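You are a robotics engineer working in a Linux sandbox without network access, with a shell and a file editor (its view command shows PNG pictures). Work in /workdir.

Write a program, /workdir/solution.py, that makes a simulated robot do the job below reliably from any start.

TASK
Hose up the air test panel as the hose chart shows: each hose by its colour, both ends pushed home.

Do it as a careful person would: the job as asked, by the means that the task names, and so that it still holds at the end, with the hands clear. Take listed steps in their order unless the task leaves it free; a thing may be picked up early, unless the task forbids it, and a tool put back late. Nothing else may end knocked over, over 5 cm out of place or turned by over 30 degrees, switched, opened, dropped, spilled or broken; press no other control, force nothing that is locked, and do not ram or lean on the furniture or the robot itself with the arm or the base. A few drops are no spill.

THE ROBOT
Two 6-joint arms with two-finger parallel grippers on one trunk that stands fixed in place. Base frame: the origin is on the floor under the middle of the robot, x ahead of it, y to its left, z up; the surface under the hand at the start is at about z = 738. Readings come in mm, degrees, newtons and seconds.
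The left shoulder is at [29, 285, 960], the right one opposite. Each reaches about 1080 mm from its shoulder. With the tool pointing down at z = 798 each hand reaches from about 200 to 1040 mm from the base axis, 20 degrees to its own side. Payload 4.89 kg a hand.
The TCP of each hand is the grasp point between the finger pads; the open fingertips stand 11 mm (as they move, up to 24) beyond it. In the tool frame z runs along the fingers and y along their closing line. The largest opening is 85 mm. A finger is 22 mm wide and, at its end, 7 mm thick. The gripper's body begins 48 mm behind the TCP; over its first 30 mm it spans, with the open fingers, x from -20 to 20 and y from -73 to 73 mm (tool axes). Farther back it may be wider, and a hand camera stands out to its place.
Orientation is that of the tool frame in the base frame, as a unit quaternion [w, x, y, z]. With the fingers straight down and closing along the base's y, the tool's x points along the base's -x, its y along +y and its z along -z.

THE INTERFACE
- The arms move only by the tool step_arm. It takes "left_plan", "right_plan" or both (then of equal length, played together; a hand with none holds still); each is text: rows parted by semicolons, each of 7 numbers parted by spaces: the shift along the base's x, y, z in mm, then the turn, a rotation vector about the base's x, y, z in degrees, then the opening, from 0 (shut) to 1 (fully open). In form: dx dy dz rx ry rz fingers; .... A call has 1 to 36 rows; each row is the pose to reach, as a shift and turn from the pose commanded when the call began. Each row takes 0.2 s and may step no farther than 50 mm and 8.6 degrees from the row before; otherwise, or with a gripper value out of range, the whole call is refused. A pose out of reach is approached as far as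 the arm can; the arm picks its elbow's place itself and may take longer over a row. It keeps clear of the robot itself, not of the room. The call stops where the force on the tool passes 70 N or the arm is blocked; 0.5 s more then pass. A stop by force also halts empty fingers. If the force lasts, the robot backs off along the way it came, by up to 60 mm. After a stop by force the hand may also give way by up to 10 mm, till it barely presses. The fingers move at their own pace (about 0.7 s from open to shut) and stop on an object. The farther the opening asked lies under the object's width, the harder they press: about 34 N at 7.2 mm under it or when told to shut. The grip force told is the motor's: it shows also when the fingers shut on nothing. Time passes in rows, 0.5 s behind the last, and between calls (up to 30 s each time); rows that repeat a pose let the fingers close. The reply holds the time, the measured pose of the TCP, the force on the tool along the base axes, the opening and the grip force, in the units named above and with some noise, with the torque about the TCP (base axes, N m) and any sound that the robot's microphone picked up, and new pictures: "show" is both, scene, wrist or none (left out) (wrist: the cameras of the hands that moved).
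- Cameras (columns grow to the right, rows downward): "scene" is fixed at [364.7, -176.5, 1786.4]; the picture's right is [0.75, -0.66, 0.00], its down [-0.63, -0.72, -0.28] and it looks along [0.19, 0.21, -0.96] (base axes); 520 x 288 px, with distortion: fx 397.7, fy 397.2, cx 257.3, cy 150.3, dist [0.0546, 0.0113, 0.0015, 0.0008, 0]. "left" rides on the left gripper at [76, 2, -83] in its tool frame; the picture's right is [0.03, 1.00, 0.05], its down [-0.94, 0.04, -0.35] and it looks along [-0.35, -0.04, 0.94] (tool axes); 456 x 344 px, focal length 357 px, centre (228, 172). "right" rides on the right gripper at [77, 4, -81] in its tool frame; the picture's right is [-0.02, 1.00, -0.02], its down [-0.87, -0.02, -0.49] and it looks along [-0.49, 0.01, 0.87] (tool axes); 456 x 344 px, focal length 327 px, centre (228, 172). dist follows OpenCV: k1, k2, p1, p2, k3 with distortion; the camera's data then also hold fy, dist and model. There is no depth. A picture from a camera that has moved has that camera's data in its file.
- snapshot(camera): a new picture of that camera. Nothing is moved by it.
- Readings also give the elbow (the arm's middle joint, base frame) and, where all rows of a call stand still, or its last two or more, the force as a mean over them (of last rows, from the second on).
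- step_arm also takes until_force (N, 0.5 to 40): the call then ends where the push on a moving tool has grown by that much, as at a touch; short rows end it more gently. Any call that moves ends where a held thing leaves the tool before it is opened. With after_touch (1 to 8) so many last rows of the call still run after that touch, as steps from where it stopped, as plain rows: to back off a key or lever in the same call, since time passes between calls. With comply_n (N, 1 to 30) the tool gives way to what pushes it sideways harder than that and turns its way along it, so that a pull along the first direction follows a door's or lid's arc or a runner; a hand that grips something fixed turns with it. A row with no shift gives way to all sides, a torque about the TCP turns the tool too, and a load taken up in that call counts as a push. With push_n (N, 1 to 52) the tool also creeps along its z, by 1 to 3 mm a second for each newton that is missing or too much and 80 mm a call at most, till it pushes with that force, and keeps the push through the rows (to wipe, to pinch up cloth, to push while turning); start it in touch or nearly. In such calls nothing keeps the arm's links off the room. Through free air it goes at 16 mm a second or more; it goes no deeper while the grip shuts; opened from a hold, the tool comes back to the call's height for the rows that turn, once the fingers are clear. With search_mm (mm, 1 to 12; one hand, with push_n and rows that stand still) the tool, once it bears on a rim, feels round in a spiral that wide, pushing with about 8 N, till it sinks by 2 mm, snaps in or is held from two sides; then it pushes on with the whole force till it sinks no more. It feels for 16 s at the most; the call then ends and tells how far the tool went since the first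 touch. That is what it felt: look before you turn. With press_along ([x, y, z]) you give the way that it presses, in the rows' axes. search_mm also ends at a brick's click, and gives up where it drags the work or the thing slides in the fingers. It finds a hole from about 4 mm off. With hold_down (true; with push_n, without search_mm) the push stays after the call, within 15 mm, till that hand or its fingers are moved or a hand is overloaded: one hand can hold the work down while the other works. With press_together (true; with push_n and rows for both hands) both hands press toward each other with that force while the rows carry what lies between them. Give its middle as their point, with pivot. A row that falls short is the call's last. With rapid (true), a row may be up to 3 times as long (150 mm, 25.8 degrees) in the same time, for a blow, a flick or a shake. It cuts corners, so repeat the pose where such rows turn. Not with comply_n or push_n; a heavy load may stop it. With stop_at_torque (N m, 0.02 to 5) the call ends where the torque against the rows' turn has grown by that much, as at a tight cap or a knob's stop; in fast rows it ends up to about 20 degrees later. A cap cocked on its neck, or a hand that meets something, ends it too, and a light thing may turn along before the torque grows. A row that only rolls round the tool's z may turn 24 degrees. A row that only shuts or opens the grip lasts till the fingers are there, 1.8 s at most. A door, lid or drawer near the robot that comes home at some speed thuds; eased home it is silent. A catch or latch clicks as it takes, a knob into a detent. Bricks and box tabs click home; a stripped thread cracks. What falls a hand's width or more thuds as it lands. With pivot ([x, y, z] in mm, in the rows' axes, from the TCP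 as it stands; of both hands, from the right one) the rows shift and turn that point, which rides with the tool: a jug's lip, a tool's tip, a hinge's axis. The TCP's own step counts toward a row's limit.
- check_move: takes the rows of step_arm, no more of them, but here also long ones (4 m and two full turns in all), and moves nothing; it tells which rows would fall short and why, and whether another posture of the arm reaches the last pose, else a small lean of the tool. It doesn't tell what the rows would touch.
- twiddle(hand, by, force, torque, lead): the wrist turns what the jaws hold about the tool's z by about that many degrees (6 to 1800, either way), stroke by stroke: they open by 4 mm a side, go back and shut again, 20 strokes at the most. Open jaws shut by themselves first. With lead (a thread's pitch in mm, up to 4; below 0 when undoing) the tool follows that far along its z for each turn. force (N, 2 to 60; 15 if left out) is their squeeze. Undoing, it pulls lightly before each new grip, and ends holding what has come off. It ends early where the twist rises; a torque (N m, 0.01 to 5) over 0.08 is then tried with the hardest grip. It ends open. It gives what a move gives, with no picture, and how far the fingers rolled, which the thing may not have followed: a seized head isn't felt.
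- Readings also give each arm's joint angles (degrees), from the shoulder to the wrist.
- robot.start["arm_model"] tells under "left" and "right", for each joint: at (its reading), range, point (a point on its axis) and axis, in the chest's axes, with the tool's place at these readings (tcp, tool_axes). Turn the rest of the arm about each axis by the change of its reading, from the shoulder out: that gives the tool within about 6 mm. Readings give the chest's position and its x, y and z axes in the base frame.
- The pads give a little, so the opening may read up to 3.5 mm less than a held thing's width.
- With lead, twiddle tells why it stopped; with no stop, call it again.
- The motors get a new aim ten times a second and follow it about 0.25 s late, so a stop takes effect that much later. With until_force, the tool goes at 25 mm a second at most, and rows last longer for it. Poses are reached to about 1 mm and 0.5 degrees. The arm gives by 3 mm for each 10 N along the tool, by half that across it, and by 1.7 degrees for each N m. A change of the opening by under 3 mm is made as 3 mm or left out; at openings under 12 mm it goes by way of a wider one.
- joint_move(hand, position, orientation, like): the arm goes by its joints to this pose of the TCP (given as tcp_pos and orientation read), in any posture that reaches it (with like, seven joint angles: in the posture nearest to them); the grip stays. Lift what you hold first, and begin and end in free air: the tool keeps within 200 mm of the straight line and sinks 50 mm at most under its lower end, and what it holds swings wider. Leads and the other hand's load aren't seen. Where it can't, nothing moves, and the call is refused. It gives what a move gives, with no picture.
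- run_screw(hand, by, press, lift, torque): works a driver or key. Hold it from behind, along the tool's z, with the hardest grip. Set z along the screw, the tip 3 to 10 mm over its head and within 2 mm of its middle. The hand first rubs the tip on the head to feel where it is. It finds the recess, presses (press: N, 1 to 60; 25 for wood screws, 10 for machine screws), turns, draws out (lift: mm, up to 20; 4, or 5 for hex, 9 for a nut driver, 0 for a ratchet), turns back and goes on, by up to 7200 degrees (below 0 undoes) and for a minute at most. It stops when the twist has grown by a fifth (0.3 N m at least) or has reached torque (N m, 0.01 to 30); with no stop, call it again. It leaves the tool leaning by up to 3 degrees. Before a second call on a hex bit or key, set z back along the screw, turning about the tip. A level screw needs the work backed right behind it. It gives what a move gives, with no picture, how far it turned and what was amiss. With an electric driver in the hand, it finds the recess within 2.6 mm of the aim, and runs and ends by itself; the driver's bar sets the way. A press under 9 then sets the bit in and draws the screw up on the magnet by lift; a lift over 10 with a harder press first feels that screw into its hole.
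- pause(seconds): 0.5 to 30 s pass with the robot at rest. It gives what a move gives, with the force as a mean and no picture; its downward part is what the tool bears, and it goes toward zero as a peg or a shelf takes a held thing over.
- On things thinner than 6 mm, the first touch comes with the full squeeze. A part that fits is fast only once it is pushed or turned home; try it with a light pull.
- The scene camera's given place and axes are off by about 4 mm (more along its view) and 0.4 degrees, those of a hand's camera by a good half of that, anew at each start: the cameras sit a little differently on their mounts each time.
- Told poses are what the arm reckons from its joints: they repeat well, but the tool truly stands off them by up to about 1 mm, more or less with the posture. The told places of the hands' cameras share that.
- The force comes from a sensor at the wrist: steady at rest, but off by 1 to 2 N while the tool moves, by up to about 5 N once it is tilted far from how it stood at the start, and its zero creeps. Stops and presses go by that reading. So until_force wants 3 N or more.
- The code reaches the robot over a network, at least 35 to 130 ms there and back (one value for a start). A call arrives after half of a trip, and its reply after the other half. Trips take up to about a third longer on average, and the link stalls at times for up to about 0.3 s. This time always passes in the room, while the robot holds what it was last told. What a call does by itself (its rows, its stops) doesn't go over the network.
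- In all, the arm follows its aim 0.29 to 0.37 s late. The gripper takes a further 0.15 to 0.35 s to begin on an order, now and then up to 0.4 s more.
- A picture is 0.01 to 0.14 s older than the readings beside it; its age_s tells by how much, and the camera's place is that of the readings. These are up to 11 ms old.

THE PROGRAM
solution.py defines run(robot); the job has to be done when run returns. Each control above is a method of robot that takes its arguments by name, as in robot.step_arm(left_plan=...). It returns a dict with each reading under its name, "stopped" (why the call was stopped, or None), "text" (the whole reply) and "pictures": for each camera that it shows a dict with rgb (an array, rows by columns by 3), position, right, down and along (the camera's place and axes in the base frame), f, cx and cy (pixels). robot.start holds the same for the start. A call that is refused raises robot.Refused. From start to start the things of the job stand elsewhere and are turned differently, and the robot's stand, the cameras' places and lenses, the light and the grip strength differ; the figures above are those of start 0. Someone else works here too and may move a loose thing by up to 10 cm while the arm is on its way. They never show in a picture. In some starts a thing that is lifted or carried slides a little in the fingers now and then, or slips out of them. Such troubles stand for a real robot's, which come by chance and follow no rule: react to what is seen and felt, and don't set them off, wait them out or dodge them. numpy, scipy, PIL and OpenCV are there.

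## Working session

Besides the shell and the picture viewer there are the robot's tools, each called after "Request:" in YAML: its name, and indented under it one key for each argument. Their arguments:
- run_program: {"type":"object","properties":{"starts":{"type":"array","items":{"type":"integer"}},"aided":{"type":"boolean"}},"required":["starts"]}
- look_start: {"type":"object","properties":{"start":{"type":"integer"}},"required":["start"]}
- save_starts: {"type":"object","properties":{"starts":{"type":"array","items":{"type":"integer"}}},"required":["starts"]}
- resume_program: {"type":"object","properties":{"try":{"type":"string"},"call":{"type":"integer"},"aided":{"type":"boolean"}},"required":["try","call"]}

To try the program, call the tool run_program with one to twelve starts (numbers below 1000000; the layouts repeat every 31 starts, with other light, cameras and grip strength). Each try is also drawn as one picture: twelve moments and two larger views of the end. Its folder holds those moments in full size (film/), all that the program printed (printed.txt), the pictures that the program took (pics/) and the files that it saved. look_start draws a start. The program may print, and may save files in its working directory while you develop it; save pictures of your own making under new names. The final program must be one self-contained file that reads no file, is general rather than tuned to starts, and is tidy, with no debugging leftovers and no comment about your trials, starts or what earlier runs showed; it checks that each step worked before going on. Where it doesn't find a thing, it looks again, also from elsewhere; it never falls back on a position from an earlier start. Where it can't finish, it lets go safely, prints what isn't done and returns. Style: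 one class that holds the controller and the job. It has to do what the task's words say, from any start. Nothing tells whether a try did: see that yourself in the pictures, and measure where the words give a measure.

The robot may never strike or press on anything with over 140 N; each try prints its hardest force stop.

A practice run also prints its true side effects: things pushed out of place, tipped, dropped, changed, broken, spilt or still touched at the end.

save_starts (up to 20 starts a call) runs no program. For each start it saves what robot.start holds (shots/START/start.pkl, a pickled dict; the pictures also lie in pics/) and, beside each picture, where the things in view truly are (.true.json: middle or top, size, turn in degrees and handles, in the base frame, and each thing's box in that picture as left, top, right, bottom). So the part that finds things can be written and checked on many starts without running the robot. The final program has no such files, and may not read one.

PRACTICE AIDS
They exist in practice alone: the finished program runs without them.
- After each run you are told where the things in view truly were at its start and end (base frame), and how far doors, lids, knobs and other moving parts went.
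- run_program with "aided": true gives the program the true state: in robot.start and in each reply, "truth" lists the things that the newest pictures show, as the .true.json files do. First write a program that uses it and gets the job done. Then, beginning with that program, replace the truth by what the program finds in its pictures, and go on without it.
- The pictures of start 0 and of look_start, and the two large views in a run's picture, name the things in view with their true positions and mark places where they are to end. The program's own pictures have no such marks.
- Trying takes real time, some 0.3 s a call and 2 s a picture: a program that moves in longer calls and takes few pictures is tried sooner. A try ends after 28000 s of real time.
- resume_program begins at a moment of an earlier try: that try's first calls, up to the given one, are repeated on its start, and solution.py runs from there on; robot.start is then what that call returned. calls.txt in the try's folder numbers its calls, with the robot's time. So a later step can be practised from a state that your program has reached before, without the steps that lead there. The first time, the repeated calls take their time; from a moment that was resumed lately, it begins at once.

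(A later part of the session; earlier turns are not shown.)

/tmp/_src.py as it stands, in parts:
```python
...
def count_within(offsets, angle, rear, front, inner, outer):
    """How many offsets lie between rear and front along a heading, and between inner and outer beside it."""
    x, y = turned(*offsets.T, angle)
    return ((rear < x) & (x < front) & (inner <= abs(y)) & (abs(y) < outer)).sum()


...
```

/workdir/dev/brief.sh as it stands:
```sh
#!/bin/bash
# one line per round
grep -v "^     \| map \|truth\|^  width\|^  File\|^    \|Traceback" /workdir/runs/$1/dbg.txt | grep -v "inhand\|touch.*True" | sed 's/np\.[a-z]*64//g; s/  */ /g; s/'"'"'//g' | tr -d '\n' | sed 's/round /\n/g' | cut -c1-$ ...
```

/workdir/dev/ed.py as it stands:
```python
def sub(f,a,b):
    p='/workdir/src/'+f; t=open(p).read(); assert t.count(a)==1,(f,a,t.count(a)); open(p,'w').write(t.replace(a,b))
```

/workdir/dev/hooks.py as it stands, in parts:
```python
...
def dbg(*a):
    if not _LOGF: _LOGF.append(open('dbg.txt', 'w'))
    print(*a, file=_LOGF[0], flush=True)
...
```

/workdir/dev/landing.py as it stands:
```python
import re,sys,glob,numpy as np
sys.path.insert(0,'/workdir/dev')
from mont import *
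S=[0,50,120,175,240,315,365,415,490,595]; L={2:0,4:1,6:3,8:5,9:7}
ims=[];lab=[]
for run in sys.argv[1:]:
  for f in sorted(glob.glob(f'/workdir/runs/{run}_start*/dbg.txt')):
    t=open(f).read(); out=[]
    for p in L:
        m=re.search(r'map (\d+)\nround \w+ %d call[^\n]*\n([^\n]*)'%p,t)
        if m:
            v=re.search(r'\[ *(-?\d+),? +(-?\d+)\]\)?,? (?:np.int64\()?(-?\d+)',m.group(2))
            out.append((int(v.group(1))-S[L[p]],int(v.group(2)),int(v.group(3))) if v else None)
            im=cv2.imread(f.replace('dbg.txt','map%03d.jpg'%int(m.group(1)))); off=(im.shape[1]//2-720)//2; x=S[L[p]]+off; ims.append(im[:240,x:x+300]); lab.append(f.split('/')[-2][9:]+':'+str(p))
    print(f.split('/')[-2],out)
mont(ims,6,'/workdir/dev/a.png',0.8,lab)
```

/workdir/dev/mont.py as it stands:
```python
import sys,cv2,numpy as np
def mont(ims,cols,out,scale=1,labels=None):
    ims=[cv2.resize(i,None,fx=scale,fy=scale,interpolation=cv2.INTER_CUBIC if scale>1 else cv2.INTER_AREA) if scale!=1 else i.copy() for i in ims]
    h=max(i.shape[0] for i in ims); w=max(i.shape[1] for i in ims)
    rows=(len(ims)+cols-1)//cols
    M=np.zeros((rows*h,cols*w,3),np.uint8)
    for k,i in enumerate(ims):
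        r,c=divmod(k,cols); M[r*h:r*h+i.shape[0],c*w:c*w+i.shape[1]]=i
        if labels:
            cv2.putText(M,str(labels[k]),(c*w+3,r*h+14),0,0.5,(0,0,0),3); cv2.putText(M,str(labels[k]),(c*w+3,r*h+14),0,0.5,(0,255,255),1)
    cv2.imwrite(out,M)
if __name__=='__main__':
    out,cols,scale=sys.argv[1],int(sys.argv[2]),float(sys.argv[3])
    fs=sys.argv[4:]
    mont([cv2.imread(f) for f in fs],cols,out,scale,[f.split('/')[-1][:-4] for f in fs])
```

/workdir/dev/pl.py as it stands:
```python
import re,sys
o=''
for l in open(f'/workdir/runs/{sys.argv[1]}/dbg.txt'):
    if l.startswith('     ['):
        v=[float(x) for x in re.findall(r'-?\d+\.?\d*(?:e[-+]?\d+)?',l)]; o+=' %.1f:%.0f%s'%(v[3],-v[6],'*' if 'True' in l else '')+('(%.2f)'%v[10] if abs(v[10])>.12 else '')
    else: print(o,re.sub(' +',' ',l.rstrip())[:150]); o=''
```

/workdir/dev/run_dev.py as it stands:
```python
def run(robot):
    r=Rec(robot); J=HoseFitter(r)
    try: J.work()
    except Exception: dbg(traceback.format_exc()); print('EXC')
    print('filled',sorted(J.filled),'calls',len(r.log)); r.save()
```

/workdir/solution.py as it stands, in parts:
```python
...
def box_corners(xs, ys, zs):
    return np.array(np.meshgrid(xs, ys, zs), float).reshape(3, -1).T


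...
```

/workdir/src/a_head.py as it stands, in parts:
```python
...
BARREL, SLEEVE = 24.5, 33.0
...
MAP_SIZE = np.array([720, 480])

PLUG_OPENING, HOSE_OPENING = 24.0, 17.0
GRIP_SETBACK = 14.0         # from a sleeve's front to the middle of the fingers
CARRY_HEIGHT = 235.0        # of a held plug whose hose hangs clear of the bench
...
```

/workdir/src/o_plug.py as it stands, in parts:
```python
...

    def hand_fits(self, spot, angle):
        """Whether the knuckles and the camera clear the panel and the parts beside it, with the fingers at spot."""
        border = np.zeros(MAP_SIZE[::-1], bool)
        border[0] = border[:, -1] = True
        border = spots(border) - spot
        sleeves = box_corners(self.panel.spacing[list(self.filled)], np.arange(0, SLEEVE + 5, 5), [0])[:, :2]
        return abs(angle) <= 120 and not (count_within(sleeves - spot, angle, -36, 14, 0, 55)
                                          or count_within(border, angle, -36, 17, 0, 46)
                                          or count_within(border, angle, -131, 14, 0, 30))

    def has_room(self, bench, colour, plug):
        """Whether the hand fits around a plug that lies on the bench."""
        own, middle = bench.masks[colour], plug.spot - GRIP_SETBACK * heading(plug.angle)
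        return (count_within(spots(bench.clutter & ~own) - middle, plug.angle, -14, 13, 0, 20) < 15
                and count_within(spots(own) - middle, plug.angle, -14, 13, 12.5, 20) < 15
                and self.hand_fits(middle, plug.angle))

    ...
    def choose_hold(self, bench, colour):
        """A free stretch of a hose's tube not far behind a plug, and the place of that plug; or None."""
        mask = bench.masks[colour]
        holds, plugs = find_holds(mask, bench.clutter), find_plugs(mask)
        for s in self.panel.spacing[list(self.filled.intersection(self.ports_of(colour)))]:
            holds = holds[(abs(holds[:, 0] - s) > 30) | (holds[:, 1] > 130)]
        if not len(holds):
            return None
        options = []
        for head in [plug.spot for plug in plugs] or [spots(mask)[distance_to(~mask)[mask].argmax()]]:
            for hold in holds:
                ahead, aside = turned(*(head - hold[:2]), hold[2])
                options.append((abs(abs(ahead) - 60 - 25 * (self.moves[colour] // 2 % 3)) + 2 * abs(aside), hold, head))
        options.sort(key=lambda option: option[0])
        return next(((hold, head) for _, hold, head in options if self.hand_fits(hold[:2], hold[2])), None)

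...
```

View /workdir/dev/a.png

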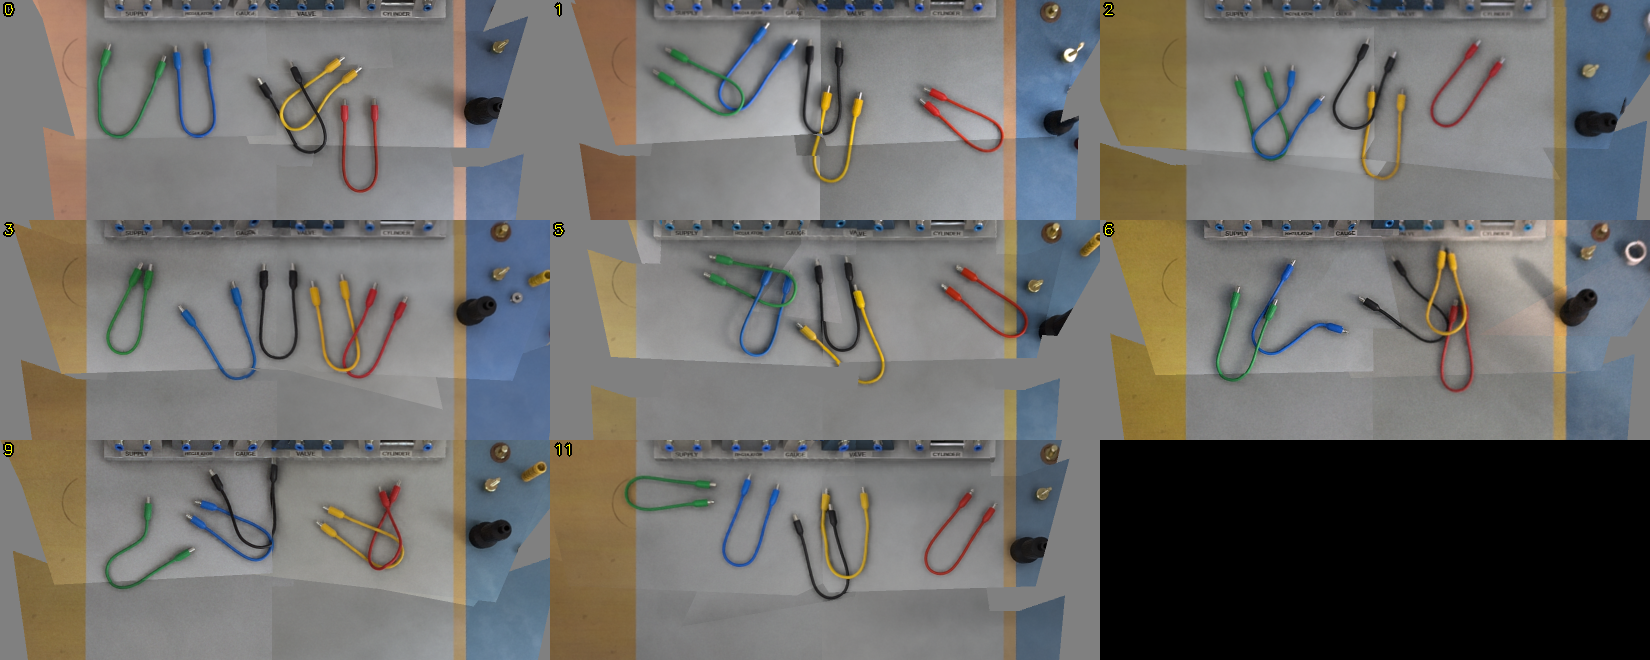

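```bash
cd /workdir/dev && python3 - <<'E'
from ed import sub
p='/workdir/src/o_plug.py'; t=open(p).read()
a=t.index('    def hand_fits'); b=t.index('    def has_room')
t=t[:a]+'''    def hand_fits(self, spot, angle, leaning):
        """Whether the knuckles and the camera clear the panel and the parts beside it, with the fingers at spot."""
        panel = box_corners(np.arange(-50, PARTS_EDGE, 3), [0], [0])
        parts = box_corners([PARTS_EDGE], np.arange(0, MAP_SIZE[1], 3), [0])
        sleeves = box_corners(self.panel.spacing[list(self.filled)], np.arange(0, SLEEVE + 5, 5), [0])
        zones = [(sleeves, -36, 55), (panel, -36, 46), (parts, -36, 46), (panel, -131, 30)] + [(parts, -125, 25)] * leaning
        return abs(angle) <= 120 and not any(count_within(points[:, :2] - spot, angle, rear, 16, 0, half)
                                             for points, rear, half in zones)

'''+t[b:]
open(p,'w').write(t)
sub('o_plug.py','self.hand_fits(middle, plug.angle)','self.hand_fits(middle, plug.angle, True)')
sub('o_plug.py','self.hand_fits(hold[:2], hold[2])','self.hand_fits(hold[:2], hold[2], False)')
sub('a_head.py','\nPLUG_OPENING','PARTS_EDGE = 668            # s from which on other parts stand beside the panel\'s mat\n\nPLUG_OPENING')
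E
./build.sh dev/run_dev.py; python3 -m pyflakes ../solution.py 2>&1 | head
```

```text
python3.13: No module named pyflakes
```

Request:
run_program:
  starts: [4,5,6,7,8,9,10,11]
  aided: true

```text
start 4: the program ran to its end; ended at 867 s after 452 calls; force stops 0; side effects: none; picture: runs/016_start4/film.png
truly, at the start (base frame, mm): green air hose middle [502.0, 250.0, 734.0]; green hose plug middle [589.0, 309.0, 737.0], turned -74.0 degrees; green hose plug middle [602.0, 230.0, 737.0], turned -78.0 degrees; blue air hose middle [599.0, 118.0, 734.0]; blue hose plug middle [627.0, 219.0, 737.0], turned -32.0 degrees; blue hose plug middle [689.0, 168.0, 737.0], turned -41.0 degrees; black air hose middle [581.0, -32.0, 734.0]; black hose plug middle [671.0, 13.0, 737.0], turned -81.0 degrees; black hose plug middle [680.0, -46.0, 737.0], turned -81.0 degrees; yellow air hose middle [592.0, -159.0, 738.0]; yellow hose plug middle [668.0, -94.0, 737.0], turned -79.0 degrees; yellow hose plug middle [699.0, -178.0, 737.0], turned -85.0 degrees; red air hose middle [579.0, -216.0, 737.0]; red hose plug middle [684.0, -206.0, 738.0], turned -103.0 degrees; red hose plug middle [656.0, -289.0, 737.0], turned -115.0 degrees; hose chart middle [925.0, 35.0, 874.0], turned -85.0 degrees
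truly, at the end (base frame, mm): green air hose middle [644.0, -95.0, 769.0]; green hose plug middle [725.0, -1.0, 775.0], turned -85.0 degrees; green hose plug middle [739.0, -175.0, 775.0], turned -86.0 degrees; blue air hose middle [611.0, 245.0, 765.0]; blue hose plug middle [700.0, 313.0, 775.0], turned -84.0 degrees; blue hose plug middle [709.0, 193.0, 775.0], turned -86.0 degrees; black air hose middle [653.0, -198.0, 772.0]; black hose plug middle [733.0, -101.0, 775.0], turned -85.0 degrees; black hose plug middle [747.0, -280.0, 776.0], turned -85.0 degrees; yellow air hose middle [626.0, 161.0, 767.0]; yellow hose plug middle [703.0, 262.0, 775.0], turned -83.0 degrees; yellow hose plug middle [719.0, 74.0, 775.0], turned -86.0 degrees; red air hose middle [636.0, 36.0, 768.0]; red hose plug middle [713.0, 138.0, 775.0], turned -84.0 degrees; red hose plug middle [729.0, -51.0, 775.0], turned -86.0 degrees; red adjusting cap middle [590.0, -574.0, 740.0], turned -88.0 degrees
filled [0, 1, 2, 3, 4, 5, 6, 7, 8, 9] calls 453

start 5: the program ran to its end; ended at 698 s after 301 calls; force stops 0; side effects: none; picture: runs/016_start5/film.png
truly, at the start (base frame, mm): green air hose middle [676.0, 188.0, 758.0]; green hose plug middle [720.0, 277.0, 752.0], turned 170.0 degrees; green hose plug middle [681.0, 286.0, 753.0], turned 160.0 degrees; blue air hose middle [599.0, 185.0, 755.0]; blue hose plug middle [698.0, 183.0, 753.0], turned -109.0 degrees; blue hose plug middle [687.0, 140.0, 752.0], turned -99.0 degrees; black air hose middle [625.0, 31.0, 748.0]; black hose plug middle [713.0, 82.0, 752.0], turned -77.0 degrees; black hose plug middle [726.0, 23.0, 752.0], turned -77.0 degrees; yellow air hose middle [559.0, -12.0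, 748.0]; yellow hose plug middle [594.0, 96.0, 752.0], turned -36.0 degrees; yellow hose plug middle [673.0, -2.0, 752.0], turned -68.0 degrees; red air hose middle [670.0, -283.0, 748.0]; red hose plug middle [699.0, -185.0, 752.0], turned -33.0 degrees; red hose plug middle [740.0, -213.0, 752.0], turned -27.0 degrees; black regulator bonnet middle [640.0, -397.0, 785.0], turned -49.0 degrees
truly, at the end (base frame, mm): green air hose middle [409.0, -136.0, 750.0]; green hose plug middle [502.0, -189.0, 753.0], turned 79.0 degrees; green hose plug middle [510.0, -99.0, 752.0], turned 93.0 degrees; blue air hose middle [642.0, 331.0, 771.0]; blue hose plug middle [736.0, 282.0, 752.0], turned 79.0 degrees; blue hose plug middle [740.0, 372.0, 789.0], turned 95.0 degrees; black air hose middle [625.0, 29.0, 748.0]; black hose plug middle [713.0, 80.0, 752.0], turned -77.0 degrees; black hose plug middle [726.0, 23.0, 752.0], turned -77.0 degrees; yellow air hose middle [559.0, -12.0, 748.0]; yellow hose plug middle [594.0, 96.0, 752.0], turned -36.0 degrees; yellow hose plug middle [673.0, -2.0, 752.0], turned -68.0 degrees; red air hose middle [670.0, -283.0, 748.0]; red hose plug middle [699.0, -185.0, 752.0], turned -33.0 degrees; red hose plug middle [740.0, -213.0, 752.0], turned -27.0 degrees; brass spring seat middle [725.0, -346.0, 763.0], turned -91.0 degrees
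EXC
filled [0] calls 302

start 6: the program ran to its end; ended at 833 s after 359 calls; force stops 1, the hardest at 94 N; side effects: none; picture: runs/016_start6/film.png
truly, at the start (base frame, mm): green air hose middle [547.0, 347.0, 755.0]; green hose plug middle [650.0, 357.0, 756.0], turned -103.0 degrees; green hose plug middle [629.0, 283.0, 756.0], turned -110.0 degrees; blue air hose middle [595.0, 267.0, 753.0]; blue hose plug middle [708.0, 254.0, 756.0], turned -117.0 degrees; blue hose plug middle [596.0, 152.0, 756.0], turned 165.0 degrees; black air hose middle [628.0, -12.0, 752.0]; black hose plug middle [649.0, 90.0, 755.0], turned -30.0 degrees; black hose plug middle [727.0, 33.0, 755.0], turned -56.0 degrees; yellow air hose middle [653.0, -66.0, 763.0]; yellow hose plug middle [747.0, -52.0, 756.0], turned -96.0 degrees; yellow hose plug middle [743.0, -73.0, 755.0], turned -76.0 degrees; red air hose middle [547.0, -91.0, 752.0]; red hose plug middle [641.0, -81.0, 755.0], turned -100.0 degrees; red hose plug middle [644.0, -102.0, 755.0], turned -82.0 degrees; black regulator bonnet middle [646.0, -319.0, 786.0], turned -62.0 degrees
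truly, at the end (base frame, mm): green air hose middle [389.0, 34.0, 752.0]; green hose plug middle [492.0, 66.0, 756.0], turned -91.0 degrees; green hose plug middle [475.0, -29.0, 756.0], turned -108.0 degrees; blue air hose middle [655.0, 334.0, 782.0]; blue hose plug middle [753.0, 382.0, 793.0], turned -87.0 degrees; blue hose plug middle [741.0, 330.0, 757.0], turned -99.0 degrees; black air hose middle [392.0, -163.0, 752.0]; black hose plug middle [455.0, -77.0, 756.0], turned -54.0 degrees; black hose plug middle [502.0, -173.0, 756.0], turned -86.0 degrees; yellow air hose middle [658.0, 329.0, 782.0]; yellow hose plug middle [755.0, 333.0, 793.0], turned -89.0 degrees; yellow hose plug middle [738.0, 353.0, 756.0], turned -63.0 degrees; red air hose middle [397.0, 143.0, 752.0]; red hose plug middle [495.0, 155.0, 756.0], turned -100.0 degrees; red hose plug middle [490.0, 115.0, 756.0], turned -89.0 degrees; black regulator bonnet middle [646.0, -319.0, 786.0], turned -62.0 degrees
EXC
filled [0, 1] calls 360

start 7: the program ran to its end; ended at 1176 s after 558 calls; force stops 0; side effects: none; picture: runs/016_start7/film.png
truly, at the start (base frame, mm): green air hose middle [560.0, 215.0, 749.0]; green hose plug middle [610.0, 304.0, 752.0], turned -51.0 degrees; green hose plug middle [653.0, 252.0, 752.0], turned -44.0 degrees; blue air hose middle [496.0, 94.0, 749.0]; blue hose plug middle [591.0, 125.0, 752.0], turned -89.0 degrees; blue hose plug middle [591.0, 65.0, 752.0], turned -89.0 degrees; black air hose middle [613.0, -10.0, 749.0]; black hose plug middle [693.0, 50.0, 752.0], turned -71.0 degrees; black hose plug middle [713.0, -7.0, 752.0], turned -71.0 degrees; yellow air hose middle [611.0, -191.0, 749.0];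 yellow hose plug middle [631.0, -90.0, 752.0], turned -28.0 degrees; yellow hose plug middle [701.0, -137.0, 752.0], turned -42.0 degrees; red air hose middle [585.0, -249.0, 752.0]; red hose plug middle [686.0, -197.0, 753.0], turned -82.0 degrees; red hose plug middle [667.0, -329.0, 752.0], turned -116.0 degrees; black regulator bonnet middle [724.0, -460.0, 785.0], turned -83.0 degrees
truly, at the end (base frame, mm): green air hose middle [668.0, -90.0, 784.0]; green hose plug middle [744.0, 6.0, 790.0], turned -81.0 degrees; green hose plug middle [765.0, -166.0, 790.0], turned -85.0 degrees; blue air hose middle [622.0, 249.0, 780.0]; blue hose plug middle [706.0, 319.0, 790.0], turned -82.0 degrees; blue hose plug middle [721.0, 201.0, 790.0], turned -83.0 degrees; black air hose middle [661.0, -133.0, 775.0]; black hose plug middle [756.0, -93.0, 790.0], turned -83.0 degrees; black hose plug middle [755.0, -170.0, 754.0], turned -95.0 degrees; yellow air hose middle [640.0, 166.0, 782.0]; yellow hose plug middle [712.0, 270.0, 790.0], turned -83.0 degrees; yellow hose plug middle [735.0, 82.0, 790.0], turned -85.0 degrees; red air hose middle [654.0, 41.0, 783.0]; red hose plug middle [727.0, 145.0, 790.0], turned -81.0 degrees; red hose plug middle [750.0, -43.0, 790.0], turned -84.0 degrees; brass spring seat middle [773.0, -395.0, 765.0], turned -55.0 degrees
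EXC
filled [0, 1, 2, 3, 4, 5, 6, 7, 8] calls 559

start 8: the program ran to its end; ended at 1296 s after 594 calls; force stops 0; side effects: none; picture: runs/016_start8/film.png
truly, at the start (base frame, mm): green air hose middle [581.0, 379.0, 752.0]; green hose plug middle [663.0, 317.0, 755.0], turned -151.0 degrees; green hose plug middle [613.0, 289.0, 755.0], turned -128.0 degrees; blue air hose middle [569.0, 127.0, 752.0]; blue hose plug middle [650.0, 190.0, 755.0], turned -71.0 degrees; blue hose plug middle [670.0, 128.0, 755.0], turned -71.0 degrees; black air hose middle [535.0, -16.0, 752.0]; black hose plug middle [600.0, 48.0, 755.0], turned -50.0 degrees; black hose plug middle [636.0, 10.0, 755.0], turned -46.0 degrees; yellow air hose middle [547.0, -69.0, 756.0]; yellow hose plug middle [657.0, -82.0, 756.0], turned -101.0 degrees; yellow hose plug middle [589.0, -165.0, 755.0], turned -137.0 degrees; red air hose middle [586.0, -279.0, 752.0]; red hose plug middle [647.0, -196.0, 755.0], turned -56.0 degrees; red hose plug middle [684.0, -252.0, 755.0], turned -55.0 degrees; black regulator bonnet middle [605.0, -403.0, 785.0], turned -56.0 degrees
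truly, at the end (base frame, mm): green air hose middle [607.0, -46.0, 775.0]; green hose plug middle [710.0, -9.0, 793.0], turned -90.0 degrees; green hose plug middle [694.0, -98.0, 756.0], turned -92.0 degrees; blue air hose middle [612.0, 245.0, 783.0]; blue hose plug middle [705.0, 306.0, 793.0], turned -88.0 degrees; blue hose plug middle [707.0, 186.0, 793.0], turned -90.0 degrees; black air hose middle [341.0, -232.0, 752.0]; black hose plug middle [429.0, -188.0, 756.0], turned -69.0 degrees; black hose plug middle [440.0, -282.0, 755.0], turned -87.0 degrees; yellow air hose middle [621.0, 160.0, 785.0]; yellow hose plug middle [706.0, 256.0, 793.0], turned -88.0 degrees; yellow hose plug middle [709.0, 66.0, 793.0], turned -90.0 degrees; red air hose middle [623.0, 35.0, 787.0]; red hose plug middle [708.0, 131.0, 793.0], turned -88.0 degrees; red hose plug middle [711.0, -58.0, 793.0], turned -91.0 degrees; black regulator bonnet middle [605.0, -403.0, 785.0], turned -56.0 degrees
EXC
filled [0, 1, 2, 3, 4, 5, 6] calls 595

start 9: the program ran to its end; ended at 1365 s after 638 calls; force stops 0; side effects: none; picture: runs/016_start9/film.png
truly, at the start (base frame, mm): green air hose middle [626.0, 262.0, 738.0]; green hose plug middle [735.0, 242.0, 741.0], turned -91.0 degrees; green hose plug middle [649.0, 163.0, 741.0], turned -147.0 degrees; blue air hose middle [693.0, 50.0, 738.0]; blue hose plug middle [717.0, 146.0, 741.0], turned -31.0 degrees; blue hose plug middle [750.0, 128.0, 741.0], turned -14.0 degrees; black air hose middle [725.0, 30.0, 748.0]; black hose plug middle [800.0, 111.0, 742.0], turned -55.0 degrees; black hose plug middle [828.0, -5.0, 742.0], turned -91.0 degrees; yellow air hose middle [694.0, -210.0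, 741.0]; yellow hose plug middle [718.0, -117.0, 741.0], turned -33.0 degrees; yellow hose plug middle [753.0, -130.0, 741.0], turned -21.0 degrees; red air hose middle [705.0, -234.0, 751.0]; red hose plug middle [788.0, -226.0, 742.0], turned 115.0 degrees; red hose plug middle [801.0, -249.0, 742.0], turned 66.0 degrees; black regulator bonnet middle [724.0, -429.0, 771.0], turned -50.0 degrees
truly, at the end (base frame, mm): green air hose middle [756.0, -112.0, 774.0]; green hose plug middle [839.0, -20.0, 778.0], turned -85.0 degrees; green hose plug middle [850.0, -195.0, 778.0], turned -86.0 degrees; blue air hose middle [729.0, 231.0, 768.0]; blue hose plug middle [819.0, 294.0, 778.0], turned -86.0 degrees; blue hose plug middle [826.0, 175.0, 778.0], turned -87.0 degrees; black air hose middle [732.0, -144.0, 778.0]; black hose plug middle [846.0, -120.0, 778.0], turned -86.0 degrees; black hose plug middle [782.0, -239.0, 742.0], turned -135.0 degrees; yellow air hose middle [742.0, 144.0, 771.0]; yellow hose plug middle [822.0, 244.0, 778.0], turned -84.0 degrees; yellow hose plug middle [834.0, 55.0, 779.0], turned -87.0 degrees; red air hose middle [751.0, 16.0, 774.0]; red hose plug middle [842.0, -70.0, 779.0], turned 93.0 degrees; red hose plug middle [830.0, 119.0, 779.0], turned 96.0 degrees; black regulator bonnet middle [724.0, -429.0, 771.0], turned -50.0 degrees
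EXC
filled [0, 1, 2, 3, 4, 5, 6, 7, 8] calls 639

start 10: the program ran to its end; ended at 890 s after 465 calls; force stops 0; side effects: none; picture: runs/016_start10/film.png
truly, at the start (base frame, mm): green air hose middle [566.0, 183.0, 737.0]; green hose plug middle [624.0, 268.0, 740.0], turned -52.0 degrees; green hose plug middle [663.0, 218.0, 740.0], turned -52.0 degrees; blue air hose middle [525.0, 153.0, 739.0]; blue hose plug middle [626.0, 141.0, 741.0], turned -114.0 degrees; blue hose plug middle [602.0, 84.0, 740.0], turned -115.0 degrees; black air hose middle [566.0, 46.0, 737.0]; black hose plug middle [668.0, 30.0, 740.0], turned -116.0 degrees; black hose plug middle [642.0, -24.0, 740.0], turned -116.0 degrees; yellow air hose middle [557.0, -75.0, 737.0]; yellow hose plug middle [656.0, -63.0, 740.0], turned -101.0 degrees; yellow hose plug middle [654.0, -101.0, 740.0], turned -89.0 degrees; red air hose middle [481.0, -244.0, 737.0]; red hose plug middle [579.0, -245.0, 740.0], turned -106.0 degrees; red hose plug middle [577.0, -268.0, 740.0], turned -90.0 degrees; black regulator bonnet middle [608.0, -458.0, 773.0], turned -145.0 degrees
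truly, at the end (base frame, mm): green air hose middle [619.0, -119.0, 771.0]; green hose plug middle [710.0, -34.0, 778.0], turned -90.0 degrees; green hose plug middle [707.0, -209.0, 777.0], turned -92.0 degrees; blue air hose middle [620.0, 223.0, 767.0]; blue hose plug middle [717.0, 280.0, 777.0], turned -90.0 degrees; blue hose plug middle [714.0, 161.0, 777.0], turned -92.0 degrees; black air hose middle [617.0, -222.0, 773.0]; black hose plug middle [708.0, -134.0, 777.0], turned -90.0 degrees; black hose plug middle [704.0, -314.0, 778.0], turned -92.0 degrees; yellow air hose middle [626.0, 137.0, 769.0]; yellow hose plug middle [715.0, 230.0, 777.0], turned -89.0 degrees; yellow hose plug middle [712.0, 41.0, 778.0], turned -92.0 degrees; red air hose middle [624.0, 13.0, 770.0]; red hose plug middle [713.0, 105.0, 777.0], turned -90.0 degrees; red hose plug middle [709.0, -84.0, 778.0], turned -92.0 degrees; red adjusting cap middle [545.0, -597.0, 743.0], turned -137.0 degrees
filled [0, 1, 2, 3, 4, 5, 6, 7, 8, 9] calls 466

start 11: the program ran to its end; ended at 835 s after 363 calls; force stops 0; side effects: none; picture: runs/016_start11/film.png
truly, at the start (base frame, mm): green air hose middle [882.0, 313.0, 739.0]; green hose plug middle [878.0, 215.0, 741.0], turned 162.0 degrees; green hose plug middle [842.0, 227.0, 741.0], turned 173.0 degrees; blue air hose middle [762.0, 159.0, 739.0]; blue hose plug middle [859.0, 135.0, 741.0], turned -122.0 degrees; blue hose plug middle [828.0, 84.0, 741.0], turned -121.0 degrees; black air hose middle [666.0, 12.0, 739.0]; black hose plug middle [760.0, 52.0, 741.0], turned -84.0 degrees; black hose plug middle [763.0, -20.0, 741.0], turned -91.0 degrees; yellow air hose middle [697.0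, -33.0, 741.0]; yellow hose plug middle [797.0, -13.0, 741.0], turned -110.0 degrees; yellow hose plug middle [782.0, -89.0, 741.0], turned -95.0 degrees; red air hose middle [656.0, -238.0, 739.0]; red hose plug middle [739.0, -289.0, 741.0], turned -140.0 degrees; red hose plug middle [701.0, -328.0, 741.0], turned -137.0 degrees; black regulator bonnet middle [613.0, -379.0, 773.0], turned -108.0 degrees
truly, at the end (base frame, mm): green air hose middle [466.0, -78.0, 739.0]; green hose plug middle [562.0, -34.0, 742.0], turned -83.0 degrees; green hose plug middle [560.0, -128.0, 741.0], turned -100.0 degrees; blue air hose middle [825.0, 228.0, 770.0]; blue hose plug middle [928.0, 267.0, 780.0], turned -102.0 degrees; blue hose plug middle [903.0, 150.0, 780.0], turned -103.0 degrees; black air hose middle [438.0, -217.0, 739.0]; black hose plug middle [533.0, -172.0, 742.0], turned -83.0 degrees; black hose plug middle [532.0, -266.0, 741.0], turned -100.0 degrees; yellow air hose middle [808.0, 194.0, 760.0]; yellow hose plug middle [917.0, 218.0, 779.0], turned -103.0 degrees; yellow hose plug middle [874.0, 106.0, 742.0], turned -116.0 degrees; red air hose middle [656.0, -238.0, 739.0]; red hose plug middle [739.0, -289.0, 741.0], turned -140.0 degrees; red hose plug middle [701.0, -328.0, 741.0], turned -137.0 degrees; black regulator bonnet middle [613.0, -379.0, 773.0], turned -108.0 degrees
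EXC
filled [0, 1, 2] calls 364
```

```bash
cd /workdir
for s in 5 7 11; do dev/brief.sh 016_start$s 200 | tail -n 11 | head -7; done; grep -h "Error" runs/016*/dbg.txt | sort | uniq -c
```

```text
blue 2 call 97 t 227.0 plug blue left 15 [110 32] -30 -1 [ -1.83 1.42 0.88 -26.87 -3.19 1.02 1. ] plugged 2 False [ 0.2 -0.2 0. ]
blue 2 call 165 t 352.4 park [blue] [blue] blue tube blue (array([ 79, 68, -10]), array([95, 11])) held left [(79), (68)] -10 0 4.8 59 -1
blue 2 call 182 t 396.0 park [blue] [blue] blue tube blue (array([ 74, 92, -10]), array([95, 11])) held left [(74), (92)] -10 0 4.5 84 -1
blue 2 call 199 t 439.1 park [blue] [blue] blue tube blue (array([ 72, 93, -10]), array([93, 10])) held left [(72), (93)] -10 0 4.5 86 -1
blue 2 call 216 t 481.8 park [blue] [blue] blue tube blue (array([ 66, 118, -10]), array([92, 11])) held left [(66), (118)] -10 0 4.5 110 -1
blue 2 call 233 t 524.6 park [blue] [blue] blue tube blue (array([ 68, 119, -10]), array([94, 12])) held left [(68), (119)] -10 0 4.5 110 -1
blue 2 call 250 t 566.9 park [blue] [blue] blue tube blue (array([ 77, 70, -10]), array([93, 12])) held left [(77), (70)] -10 0 4.5 60 -1
black 9 call 405 t 805.4 park [black] [black] black tube black (array([491, 113, -30]), array([521, 61])) held right [(491), (113)] -30 0 4.3 60 -1
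black 9 call 422 t 847.0 park [black] [black] black tube black (array([477, 113, 0]), array([410, 28])) held right [(477), (113)] 0 0 4.3 108 -1
black 9 call 439 t 888.0 park [black] [black] black tube black (array([484, 135, -40]), array([536, 71])) held right [(484), (135)] -30 0 3.6 82 -1
black 9 call 456 t 928.5 park [black] [black] black tube black (array([473, 134, -10]), array([492, 28])) held right [(474), (134)] -10 0 4.3 108 -1
black 9 call 473 t 970.8 park [black] [black] black tube black (array([478, 120, 0]), array([409, 27])) held right [(478), (119)] 0 0 4.1 115 -1
black 9 call 490 t 1012.0 park [black] [black] black tube black (array([498, 117, -40]), array([537, 72])) held right [(498), (117)] -40 0 4.3 60 -1
black 9 call 507 t 1053.4 park [black] [black] black tube black (array([475, 122, -10]), array([493, 27])) held right [(476), (122)] 0 0 4.1 97 -1
yellow 4 call 210 t 454.2 park [yellow] [yellow] yellow tube yellow (array([143, 75, 0]), array([141, 9])) held left [(144), (75)] -10 0 3.5 66 -1
yellow 4 call 227 t 496.4 park [yellow] [yellow] yellow tube yellow (array([138, 123, -20]), array([170, 18])) held left [(138), (123)] -20 0 4.0 110 -1
yellow 4 call 244 t 538.5 park [yellow] [yellow] yellow tube yellow (array([137, 123, -20]), array([170, 18])) held left [(137), (123)] -20 0 4.0 110 -1
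yellow 4 call 261 t 580.6 park [yellow] [yellow] yellow tube yellow (array([158, 74, -10]), array([170, 19])) held left [(158), (74)] -20 0 3.5 56 -1
yellow 4 call 278 t 624.8 park [yellow] [yellow] yellow tube yellow (array([158, 73, -10]), array([170, 19])) held left [(158), (73)] -20 0 3.5 55 -1
yellow 4 call 295 t 666.6 park [yellow] [yellow] yellow tube yellow (array([146, 100, -20]), array([170, 19])) held left [(146), (100)] -20 0 3.5 84 -1
yellow 4 call 312 t 709.1 park [yellow] [yellow] yellow tube yellow (array([146, 101, -20]), array([171, 19])) held left [(146), (101)] -20 0 3.3 86 -1
      6     if 'truth' in J.robot.start and (J.reply['clock'] > LIMIT or _R[len(J.filled)] > 9): raise RuntimeError('limit')
      6 RuntimeError: limit
```

```bash
cd /workdir && python3 dev/landing.py 016
```

```text
016_start10 [(140, 80, -48), (150, 98, -60), (140, 82, -48), (143, 92, -54), (141, 83, -54)]
016_start11 [(120, 41, -36), None]
016_start4 [(148, 109, -66), (164, 82, -60), (149, 102, -60), (146, 106, -60), (149, 111, -66)]
016_start5 [(110, 32, -30)]
016_start6 [(142, 61, -78), None]
016_start7 [(123, 44, -36), (132, 60, -42), None, (113, 32, -24), None]
016_start8 [(121, 38, -30), (123, 86, -54), None, None]
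016_start9 [(123, 46, -30), (142, 76, -48), None, (100, 144, -84), None]
```

View /workdir/dev/a.png

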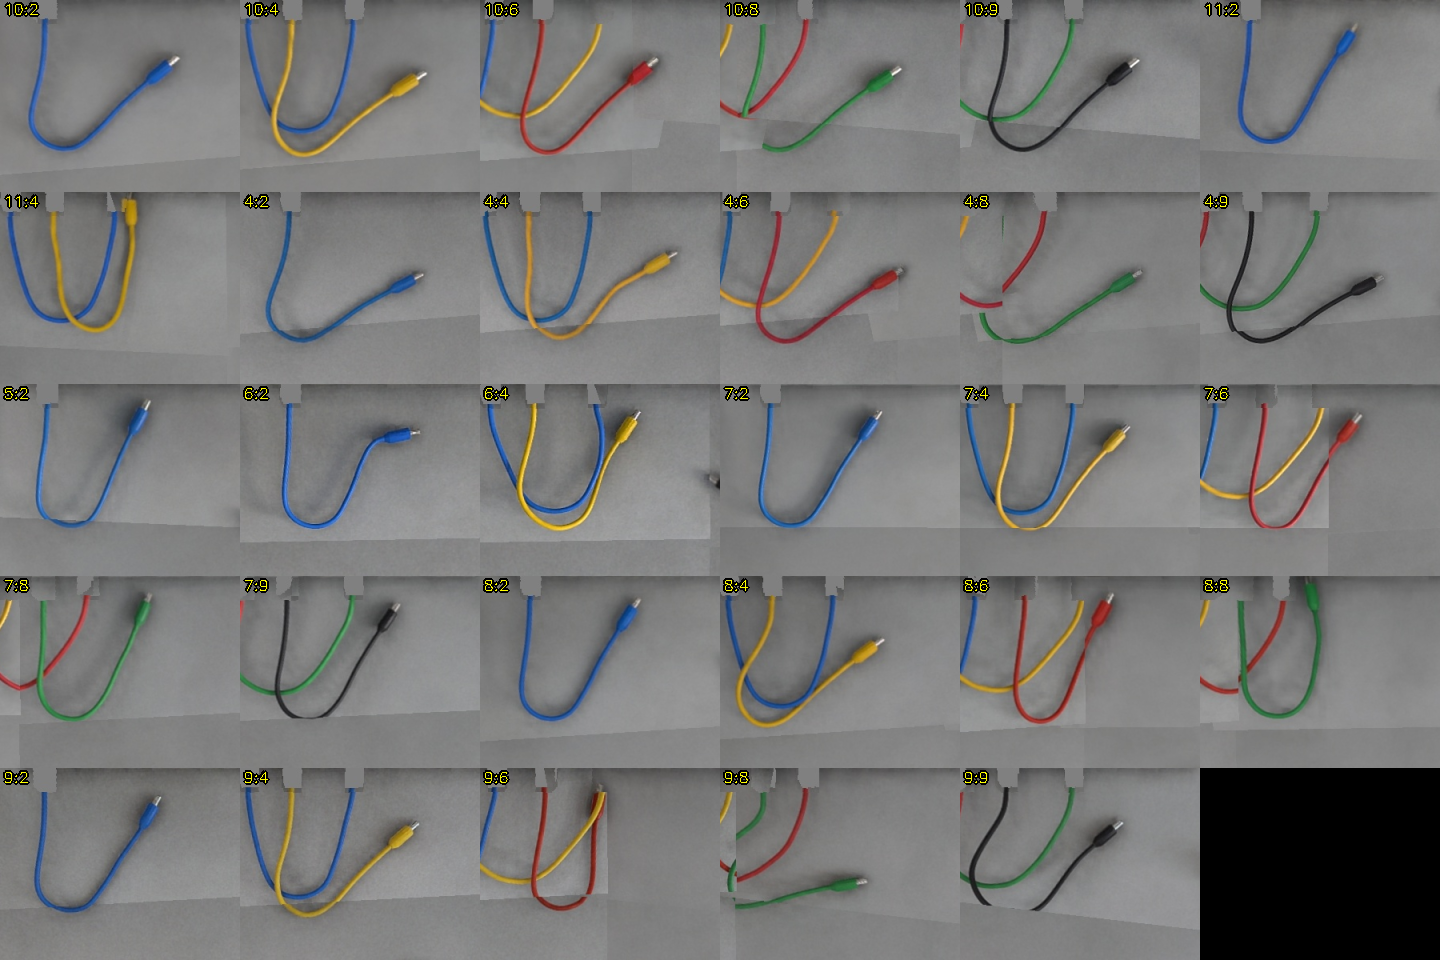

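```bash
cd /workdir && cat > dev/ev.py <<'E'
# terse story of each run
import re,sys,glob
for a in sys.argv[1:]:
  for f in sorted(glob.glob(f'/workdir/runs/{a}/dbg.txt' if '_' in a else f'/workdir/runs/{a}_start*/dbg.txt')):
    o=[];mp=0;n=0
    for l in open(f):
        w=l.split()
        if l.startswith('     ['): n+=1; continue
        if not w: continue
        if w[0]=='map': mp=w[1]
        elif w[0]=='round': o.append(f'|{mp}')
        elif w[0]=='park': o.append('P'+w[-1][:3])
        elif w[0]=='plug' and w[-1]=='None': o.append('nofit')
        elif w[0]=='tube': o.append('T' if w[-1]!='None' else 'T-none')
        elif w[0]=='touch' and (w[-1]=='False' or float(w[2])>4): o.append('touch'+w[2])
        elif w[0]=='plugged': o.append(w[1]+('+' if w[2]=='True' else 'FAIL')+(f'({n})' if n>15 else '')); n=0
        elif w[0] in('LOST','bad','EMPTY?','hose','Traceback','BLOCKED'): o.append(' '.join(w[:5])[:40])
    print(f.split('/')[-2],' '.join(o))
E
python3 dev/ev.py 016; python3 dev/pl.py 016_start5 | grep -A8 "round blue 2 call 97" | cut -c1-700
```

```text
016_start10 |0 Pbla |1 Pblu |2 Pgre |3 0+ |4 2+ |5 1+ |6 4+ |7 Pred T |9 3+(29) |10 6+ |11 5+ |12 8+ |13 7+ |14 9+
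016_start11 |0 Pgre |1 0+ |2 2+ |3 Pyel touch8.6 |4 Pyel touch9.0 |5 Pyel T |7 Pbla |8 1+ |9 Pyel T |11 Pyel T |13 Pyel T |15 Pyel T |17 Pyel T |19 Pyel T |21 Pyel T |23 Pyel T |25 Pyel T |27 Traceback (most recent call last):
016_start4 |0 Pgre |1 0+ |2 2+ |3 1+(25) |4 4+ |5 Pbla |6 3+(26) |7 6+ |8 5+ |9 8+ |10 7+ |11 9+
016_start5 |0 Pgre |1 Pblu T |3 0+ |4 2FAIL(30) |5 Pblu T |7 Pblu T |9 Pblu T |11 Pblu T |13 Pblu T |15 Pblu T |17 Pblu T |19 Pblu T |21 Traceback (most recent call last):
016_start6 |0 Pgre |1 0+ |2 2+ |3 Pyel T |5 1+ |6 Pyel T |8 Pyel T LOST 4.5 stopped in row |10 Pyel T |12 Pyel T |14 Pyel T LOST 4.5 stopped in row EMPTY? 2 [np.float64(0.0)] |16 Pblu T hose not there |18 Pblu T |20 Pblu T |22 Pblu T |24 Pred T |26 Pbla |27 Pblu T |29 Traceback (most recent call last):
016_start7 |0 Pgre |1 0+ |2 2+ |3 Pred |4 Pbla |5 1+ |6 4+ |7 3+ |8 Pred T |10 6+ |11 5+ |12 8+ |13 7+ |14 Pbla T |16 Pbla T |18 Pbla T |20 Pbla T |22 Pbla T |24 Pbla T |26 Pbla T |28 Pbla T |30 Pbla T |32 Traceback (most recent call last):
016_start8 |0 Pgre |1 0+ |2 2+ |3 Pyel |4 Pbla |5 1+ |6 4+ |7 3+ |8 Pred T |10 6+ |11 LOST 0.0 stopped in row 5FAIL LOST 0.0 None |12 5FAIL(19) LOST 0.0 None |13 Pgre T |15 Pgre T |17 5+ |18 Pgre T |20 Pgre T |22 Pgre T |24 Pgre T |26 Pgre T |28 Pgre T |30 Pgre T |32 Pgre T |34 Pgre T |36 Traceback (most recent call last):
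016_start9 |0 Pgre |1 Pbla |2 LOST 0.0 stopped in row 0FAIL LOST 0.0 None |3 0FAIL(18) |4 Pblu |5 LOST 0.0 stopped in row 0FAIL LOST 0.0 None |6 0+ |7 2+ |8 Pred T |10 Pyel LOST 0.0 stopped in row |11 Pyel |12 1+ |13 4+ |14 touch5.9 |15 touch5.3 |16 Pred LOST 0.0 stopped in row |17 3+ |18 Pred T LOST 5.7 stopped in row |20 Pred T LOST 3.0 stopped in row |22 Pred T LOST 5.3 stopped in row |24 Pred T |26 6+ |27 5+ |28 8+ |29 7+ |30 Traceback (most recent call last):
 round blue 2 call 97 t 227.0
  plug blue left 15 [110 32] -30 -1 [ -1.83 1.42 0.88 -26.87 -3.19 1.02 1. ]
  truth [([105, 41, 7], 153, -2), ([0, 10, 44], 180, 1)] tcp [115. 49. 118.]
  touch left -0.3 True
  width 15.1 z vision-rest 0.9 38.3
  inhand err [17.5 -0.8 -3.25] tilt 2.5 front [-13.62 0. 22.43]
  inhand err [17.96 -1.19 -5.55] tilt 4.0 front [-13.62 0. 22.43]
 -16.7:-0 -14.5:0 -14.0:5 -14.0:13 -14.0:22 -13.1:25(-0.14) -16.6:0 -14.2:0 -13.7:5 -13.6:13 -13.6:20 -13.5:27 -16.8:0 -14.2:0 -12.1:1 -11.2:6 -9.1:6 -8.1:11 -8.0:19 -7.2:23 -7.1:30 -5.6:33 -3.5:34 0.1:31 2.9:32 3.0:37(-0.13) 3.0:44(-0.13) 3.0:52 3.0:54 3.0:60(-0.13)  plugged 2 False [ 0.2 -0.2 0. ]
  map 5
```

```bash
cd /workdir && grep -h "LOST" runs/016_start{6,8,9}/dbg.txt | grep -v None | cut -c1-200; python3 dev/pl.py 016_start9 | sed -n '/^ map 2$/,/^  map 7/p;/^  map 2$/,/^  map 7/p' | grep -v "map\|truth\|round" | cut -c1-330; python3 dev/pl.py 016_start8 | sed -n '/^  map 11$/,/^  map 13/p' | grep -v "map\|truth\|round" | cut -c1-330
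```

```text
  LOST 4.5 stopped in row 7 (left hand): the force on the tool changed by as much as was asked; the commanded pose now lies on the row's line, as far along as the tool got
  LOST 4.5 stopped in row 7 (left hand): the force on the tool changed by as much as was asked; the commanded pose now lies on the row's line, as far along as the tool got
  LOST 0.0 stopped in row 6 (right hand): the held thing left the tool; the commanded pose is now the measured one
  LOST 0.0 stopped in row 9 (left hand): the held thing left the tool; the commanded pose is now the measured one
  LOST 0.0 stopped in row 5 (left hand): the held thing left the tool; the commanded pose is now the measured one
  LOST 0.0 stopped in row 12 (right hand): the held thing left the tool; the commanded pose is now the measured one
  LOST 0.0 stopped in row 7 (left hand): the held thing left the tool; the commanded pose is now the measured one
  LOST 5.7 stopped in row 4 (left hand): the force on the tool changed by as much as was asked; the commanded pose now lies on the row's line, as far along as the tool got
  LOST 3.0 stopped in row 3 (left hand): the force on the tool changed by as much as was asked; the commanded pose now lies on the row's line, as far along as the tool got
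  LOST 5.3 stopped in row 3 (left hand): the force on the tool changed by as much as was asked; the commanded pose now lies on the row's line, as far along as the tool got
  plug blue left 15 [135 116] 54 1 [-0.64 0.13 -0.84 55.33 -0.38 0.97 1. ]
  touch left -0.1 True
  width 14.1 z vision-rest -0.5 40.0
  inhand err [-0.77 -0.13 -1.17] tilt 0.2 front [-13.59 -0. 24.62]
  LOST 0.0 stopped in row 9 (left hand): the held thing left the tool; the commanded pose is now the measured one
  plugged 0 False [0.6 0. 0.9]
  place [ 0.01 15. 275. ]
  LOST 0.0 None
  plug blue left 15 [131 117] 42 1 [-0.41 -0.4 -0.71 42.73 -0.64 0.98 1. ]
  touch left 0.0 True
  width 14.4 z vision-rest -0.6 39.4
  inhand err [-0.63 -0.62 -0.93] tilt 0.5 front [-13.45 0. 24.1 ]
  inhand err [-0.72 0.18 -1.64] tilt 6.0 front [-13.45 0. 24.1 ]
 -16.5:-0 -13.7:-0 -12.7:4 -10.6:5 -9.1:7 -8.6:14 -6.7:16 -6.5:23 -6.4:29 -6.0:35 -4.8:38 -2.8:41 0.4:41 3.4:37 3.4:44 3.4:50 3.4:57 3.5:59(-0.14)  plugged 0 False [0.7 0.7 0.5]
  place [ 0.01 15. 275. ]
  park ['blue'] ['blue'] blue
  plug blue left 15 [ 15 276] 0 1 [ 0.04 -1.21 -0.22 -1.86 -0.94 0.98 1. ]
  touch left 0.3 True
  width 14.1 z vision-rest -0.2 40.0
  inhand err [-1.41 0.07 -0.65] tilt 0.7 front [-13.36 -0. 23.8 ]
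  place [ 0.01 15. 275. ]
  plug blue left 15 [ 14 276] 0 1 [ 0.78 -1.78 -0.75 -1.96 -0.77 0.98 1. ]
  touch left 0.2 True
  width 14.1 z vision-rest -0.7 39.8
  inhand err [-0.74 0.34 -0.84] tilt 0.7 front [-13.31 0. 24.42]
  LOST 0.0 stopped in row 5 (left hand): the held thing left the tool; the commanded pose is now the measured one
  plugged 0 False [0. 0.6 0.6]
  place [ 0.01 15. 275. ]
  LOST 0.0 None
  plug blue left 15 [ 18 275] -6 1 [ 0.11 -1.19 -0.25 -5.86 -1.04 0.98 1. ]
  touch left 0.2 True
  width 14.1 z vision-rest -0.2 40.2
  inhand err [-1.15 -0.34 -0.82] tilt 1.1 front [-14.01 -0. 24.14]
  inhand err [-1.28 0.18 -0.17] tilt 0.8 front [-14.01 -0. 24.14]
 -16.0:0 -14.2:-0 -11.8:1 -10.2:5 -8.9:9 -6.8:7 -6.1:14 -4.8:19 -2.4:21 -1.1:23* -0.1:27* 0.1:32*  plugged 0 True [ 0. -0.4 0.2]
  plug green right 15 [397 262] -18 1 [ 1.4 -1.07 0.07 -19.05 -0.5 0.99 1. ]
  touch right 0.0 True
  width 14.5 z vision-rest 0.1 46.5
  inhand err [-0.9 0.56 0.32] tilt 0.7 front [-13.66 0. 24.15]
  LOST 0.0 stopped in row 6 (right hand): the held thing left the tool; the commanded pose is now the measured one
  plugged 5 False [ 0. 1. -0.2]
  place [ 2.42 355. 275. ]
  LOST 0.0 None
  plug green right 15 [401 258] -24 1 [ 1.11 -0.82 -0.6 -23.83 -0.6 0.99 1. ]
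  touch right -0.1 True
  width 14.5 z vision-rest -0.5 47.0
  inhand err [ 0.01 0.53 -0.01] tilt 0.6 front [-13.6 0. 23.95]
  inhand err [-0.94 0.01 -2.56] tilt 13.1 front [-13.6 0. 23.95]
 -17.1:-1 -14.8:-1 -13.2:3 -13.0:10 -13.0:18 -12.5:21 -11.5:25 -9.8:28(-0.20) -7.2:29(-0.32) -5.0:28(-0.29) -1.9:26(-0.32) -1.7:33(-0.28) -1.4:38(-0.16) 2.9:34(-0.37) 4.6:35(-0.30) 5.0:42(-0.17) 7.8:43(-0.42) 7.9:50(-0.43) 8.2:53(-0.46)  plugged 5 False [1. 1.3 0.4]
  place [ 2.42 355. 275. ]
  LOST 0.0 None
```

```bash
cd /workdir && for r in 016_start10 016_start4; do python3 dev/pl.py $r | awk '{a[NR]=$0} length($0)>215{for(i=NR-6;i<=NR;i++) if(a[i]!~/touch/) print substr(a[i],1,480)}'; done
```

```text
  plug red left 15 [136 270] -12 1 [ 1. 0.25 0.81 -9.64 -1.08 1.06 0.98]
  truth [([134, 278, 8], -10, 0), ([176, 286, 8], -1, 0)] tcp [135. 285. 119.]
  width 15.6 z vision-rest 0.8 94.1
  inhand err [-0.54 0.6 0.22] tilt 1.0 front [-12.98 0. 23.44]
  inhand err [-0.95 0.95 -0.48] tilt 5.9 front [-12.98 0. 23.44]
 -17.7:0 -15.0:0 -14.6:6 -14.6:13 -14.6:23(-0.18) -14.5:30(-0.23) -17.4:0 -15.1:0 -14.9:6(-0.16) -14.9:16(-0.15) -14.9:23(-0.18) -15.1:29(-0.26) -17.6:0 -14.9:1 -13.3:2(-0.17) -11.3:5 -10.2:8(-0.14) -9.5:14 -7.3:15(-0.14) -7.1:22 -6.8:29 -6.5:32 -5.9:40 -5.5:43 -4.9:49 -4.2:51 -3.0:51(0.46) -0.7:48*(0.30) -0.5:52*  plugged 3 True [1.8 1.7 0.5]
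  plug yellow left 15 [401 63] 6 1 [-2.74 -1.17 -1.45 6.38 -0.17 0.95 1. ]
  truth [([403, 74, 6], 6, 0), ([489, 50, 6], 0, -1)] tcp [398. 63. 127.]
  width 14.0 z vision-rest -1.3 85.8
  inhand err [-0.76 0.69 0.84] tilt -0.3 front [-12.91 0. 24.27]
  inhand err [-0.78 1.05 -0.19] tilt 3.6 front [-12.91 0. 24.27]
 -14.8:0 -13.1:2 -13.1:11 -13.1:18 -13.1:23(-0.19) -13.1:33(-0.25) -15.2:-0 -13.5:3 -13.5:10 -13.4:17 -13.5:26 -15.9:-0 -12.6:0 -11.6:5 -9.9:8 -9.3:12 -6.4:13 -6.0:16 -5.4:23 -4.9:27 -4.5:33(-0.13) -3.8:38(-0.14) -3.7:44 -0.0:40*(0.17) -0.0:47*(0.16)  plugged 1 True [1.8 0.3 1.1]
  plug red right 15 [513 54] -30 1 [ -1.77 0.89 -0.99 -29.11 -0.28 0.96 1. ]
  truth [([508, 63, 7], -29, 0), ([578, 110, 7], -41, 0)] tcp [507. 51. 128.]
  width 14.0 z vision-rest 0.4 86.2
  inhand err [-0.12 -1.46 -0.57] tilt 0.5 front [-13.6 0. 24.77]
  inhand err [-0.66 -1.08 -0.85] tilt 3.0 front [-13.6 0. 24.77]
 -15.9:0 -14.0:0 -13.1:5 -13.1:15 -13.1:21 -13.1:27 -16.2:0 -13.3:1 -13.4:8 -13.4:15 -13.3:20 -13.3:29 -15.4:1 -13.7:1 -11.3:2 -10.8:7(-0.17) -10.0:12(-0.15) -6.8:11(-0.18) -6.1:16(-0.14) -6.0:20 -5.4:24(-0.21) -3.9:29(-0.23) -3.9:36(-0.16) -1.0:36* -0.3:38* -0.3:43*  plugged 3 True [0.6 2. 2. ]
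```

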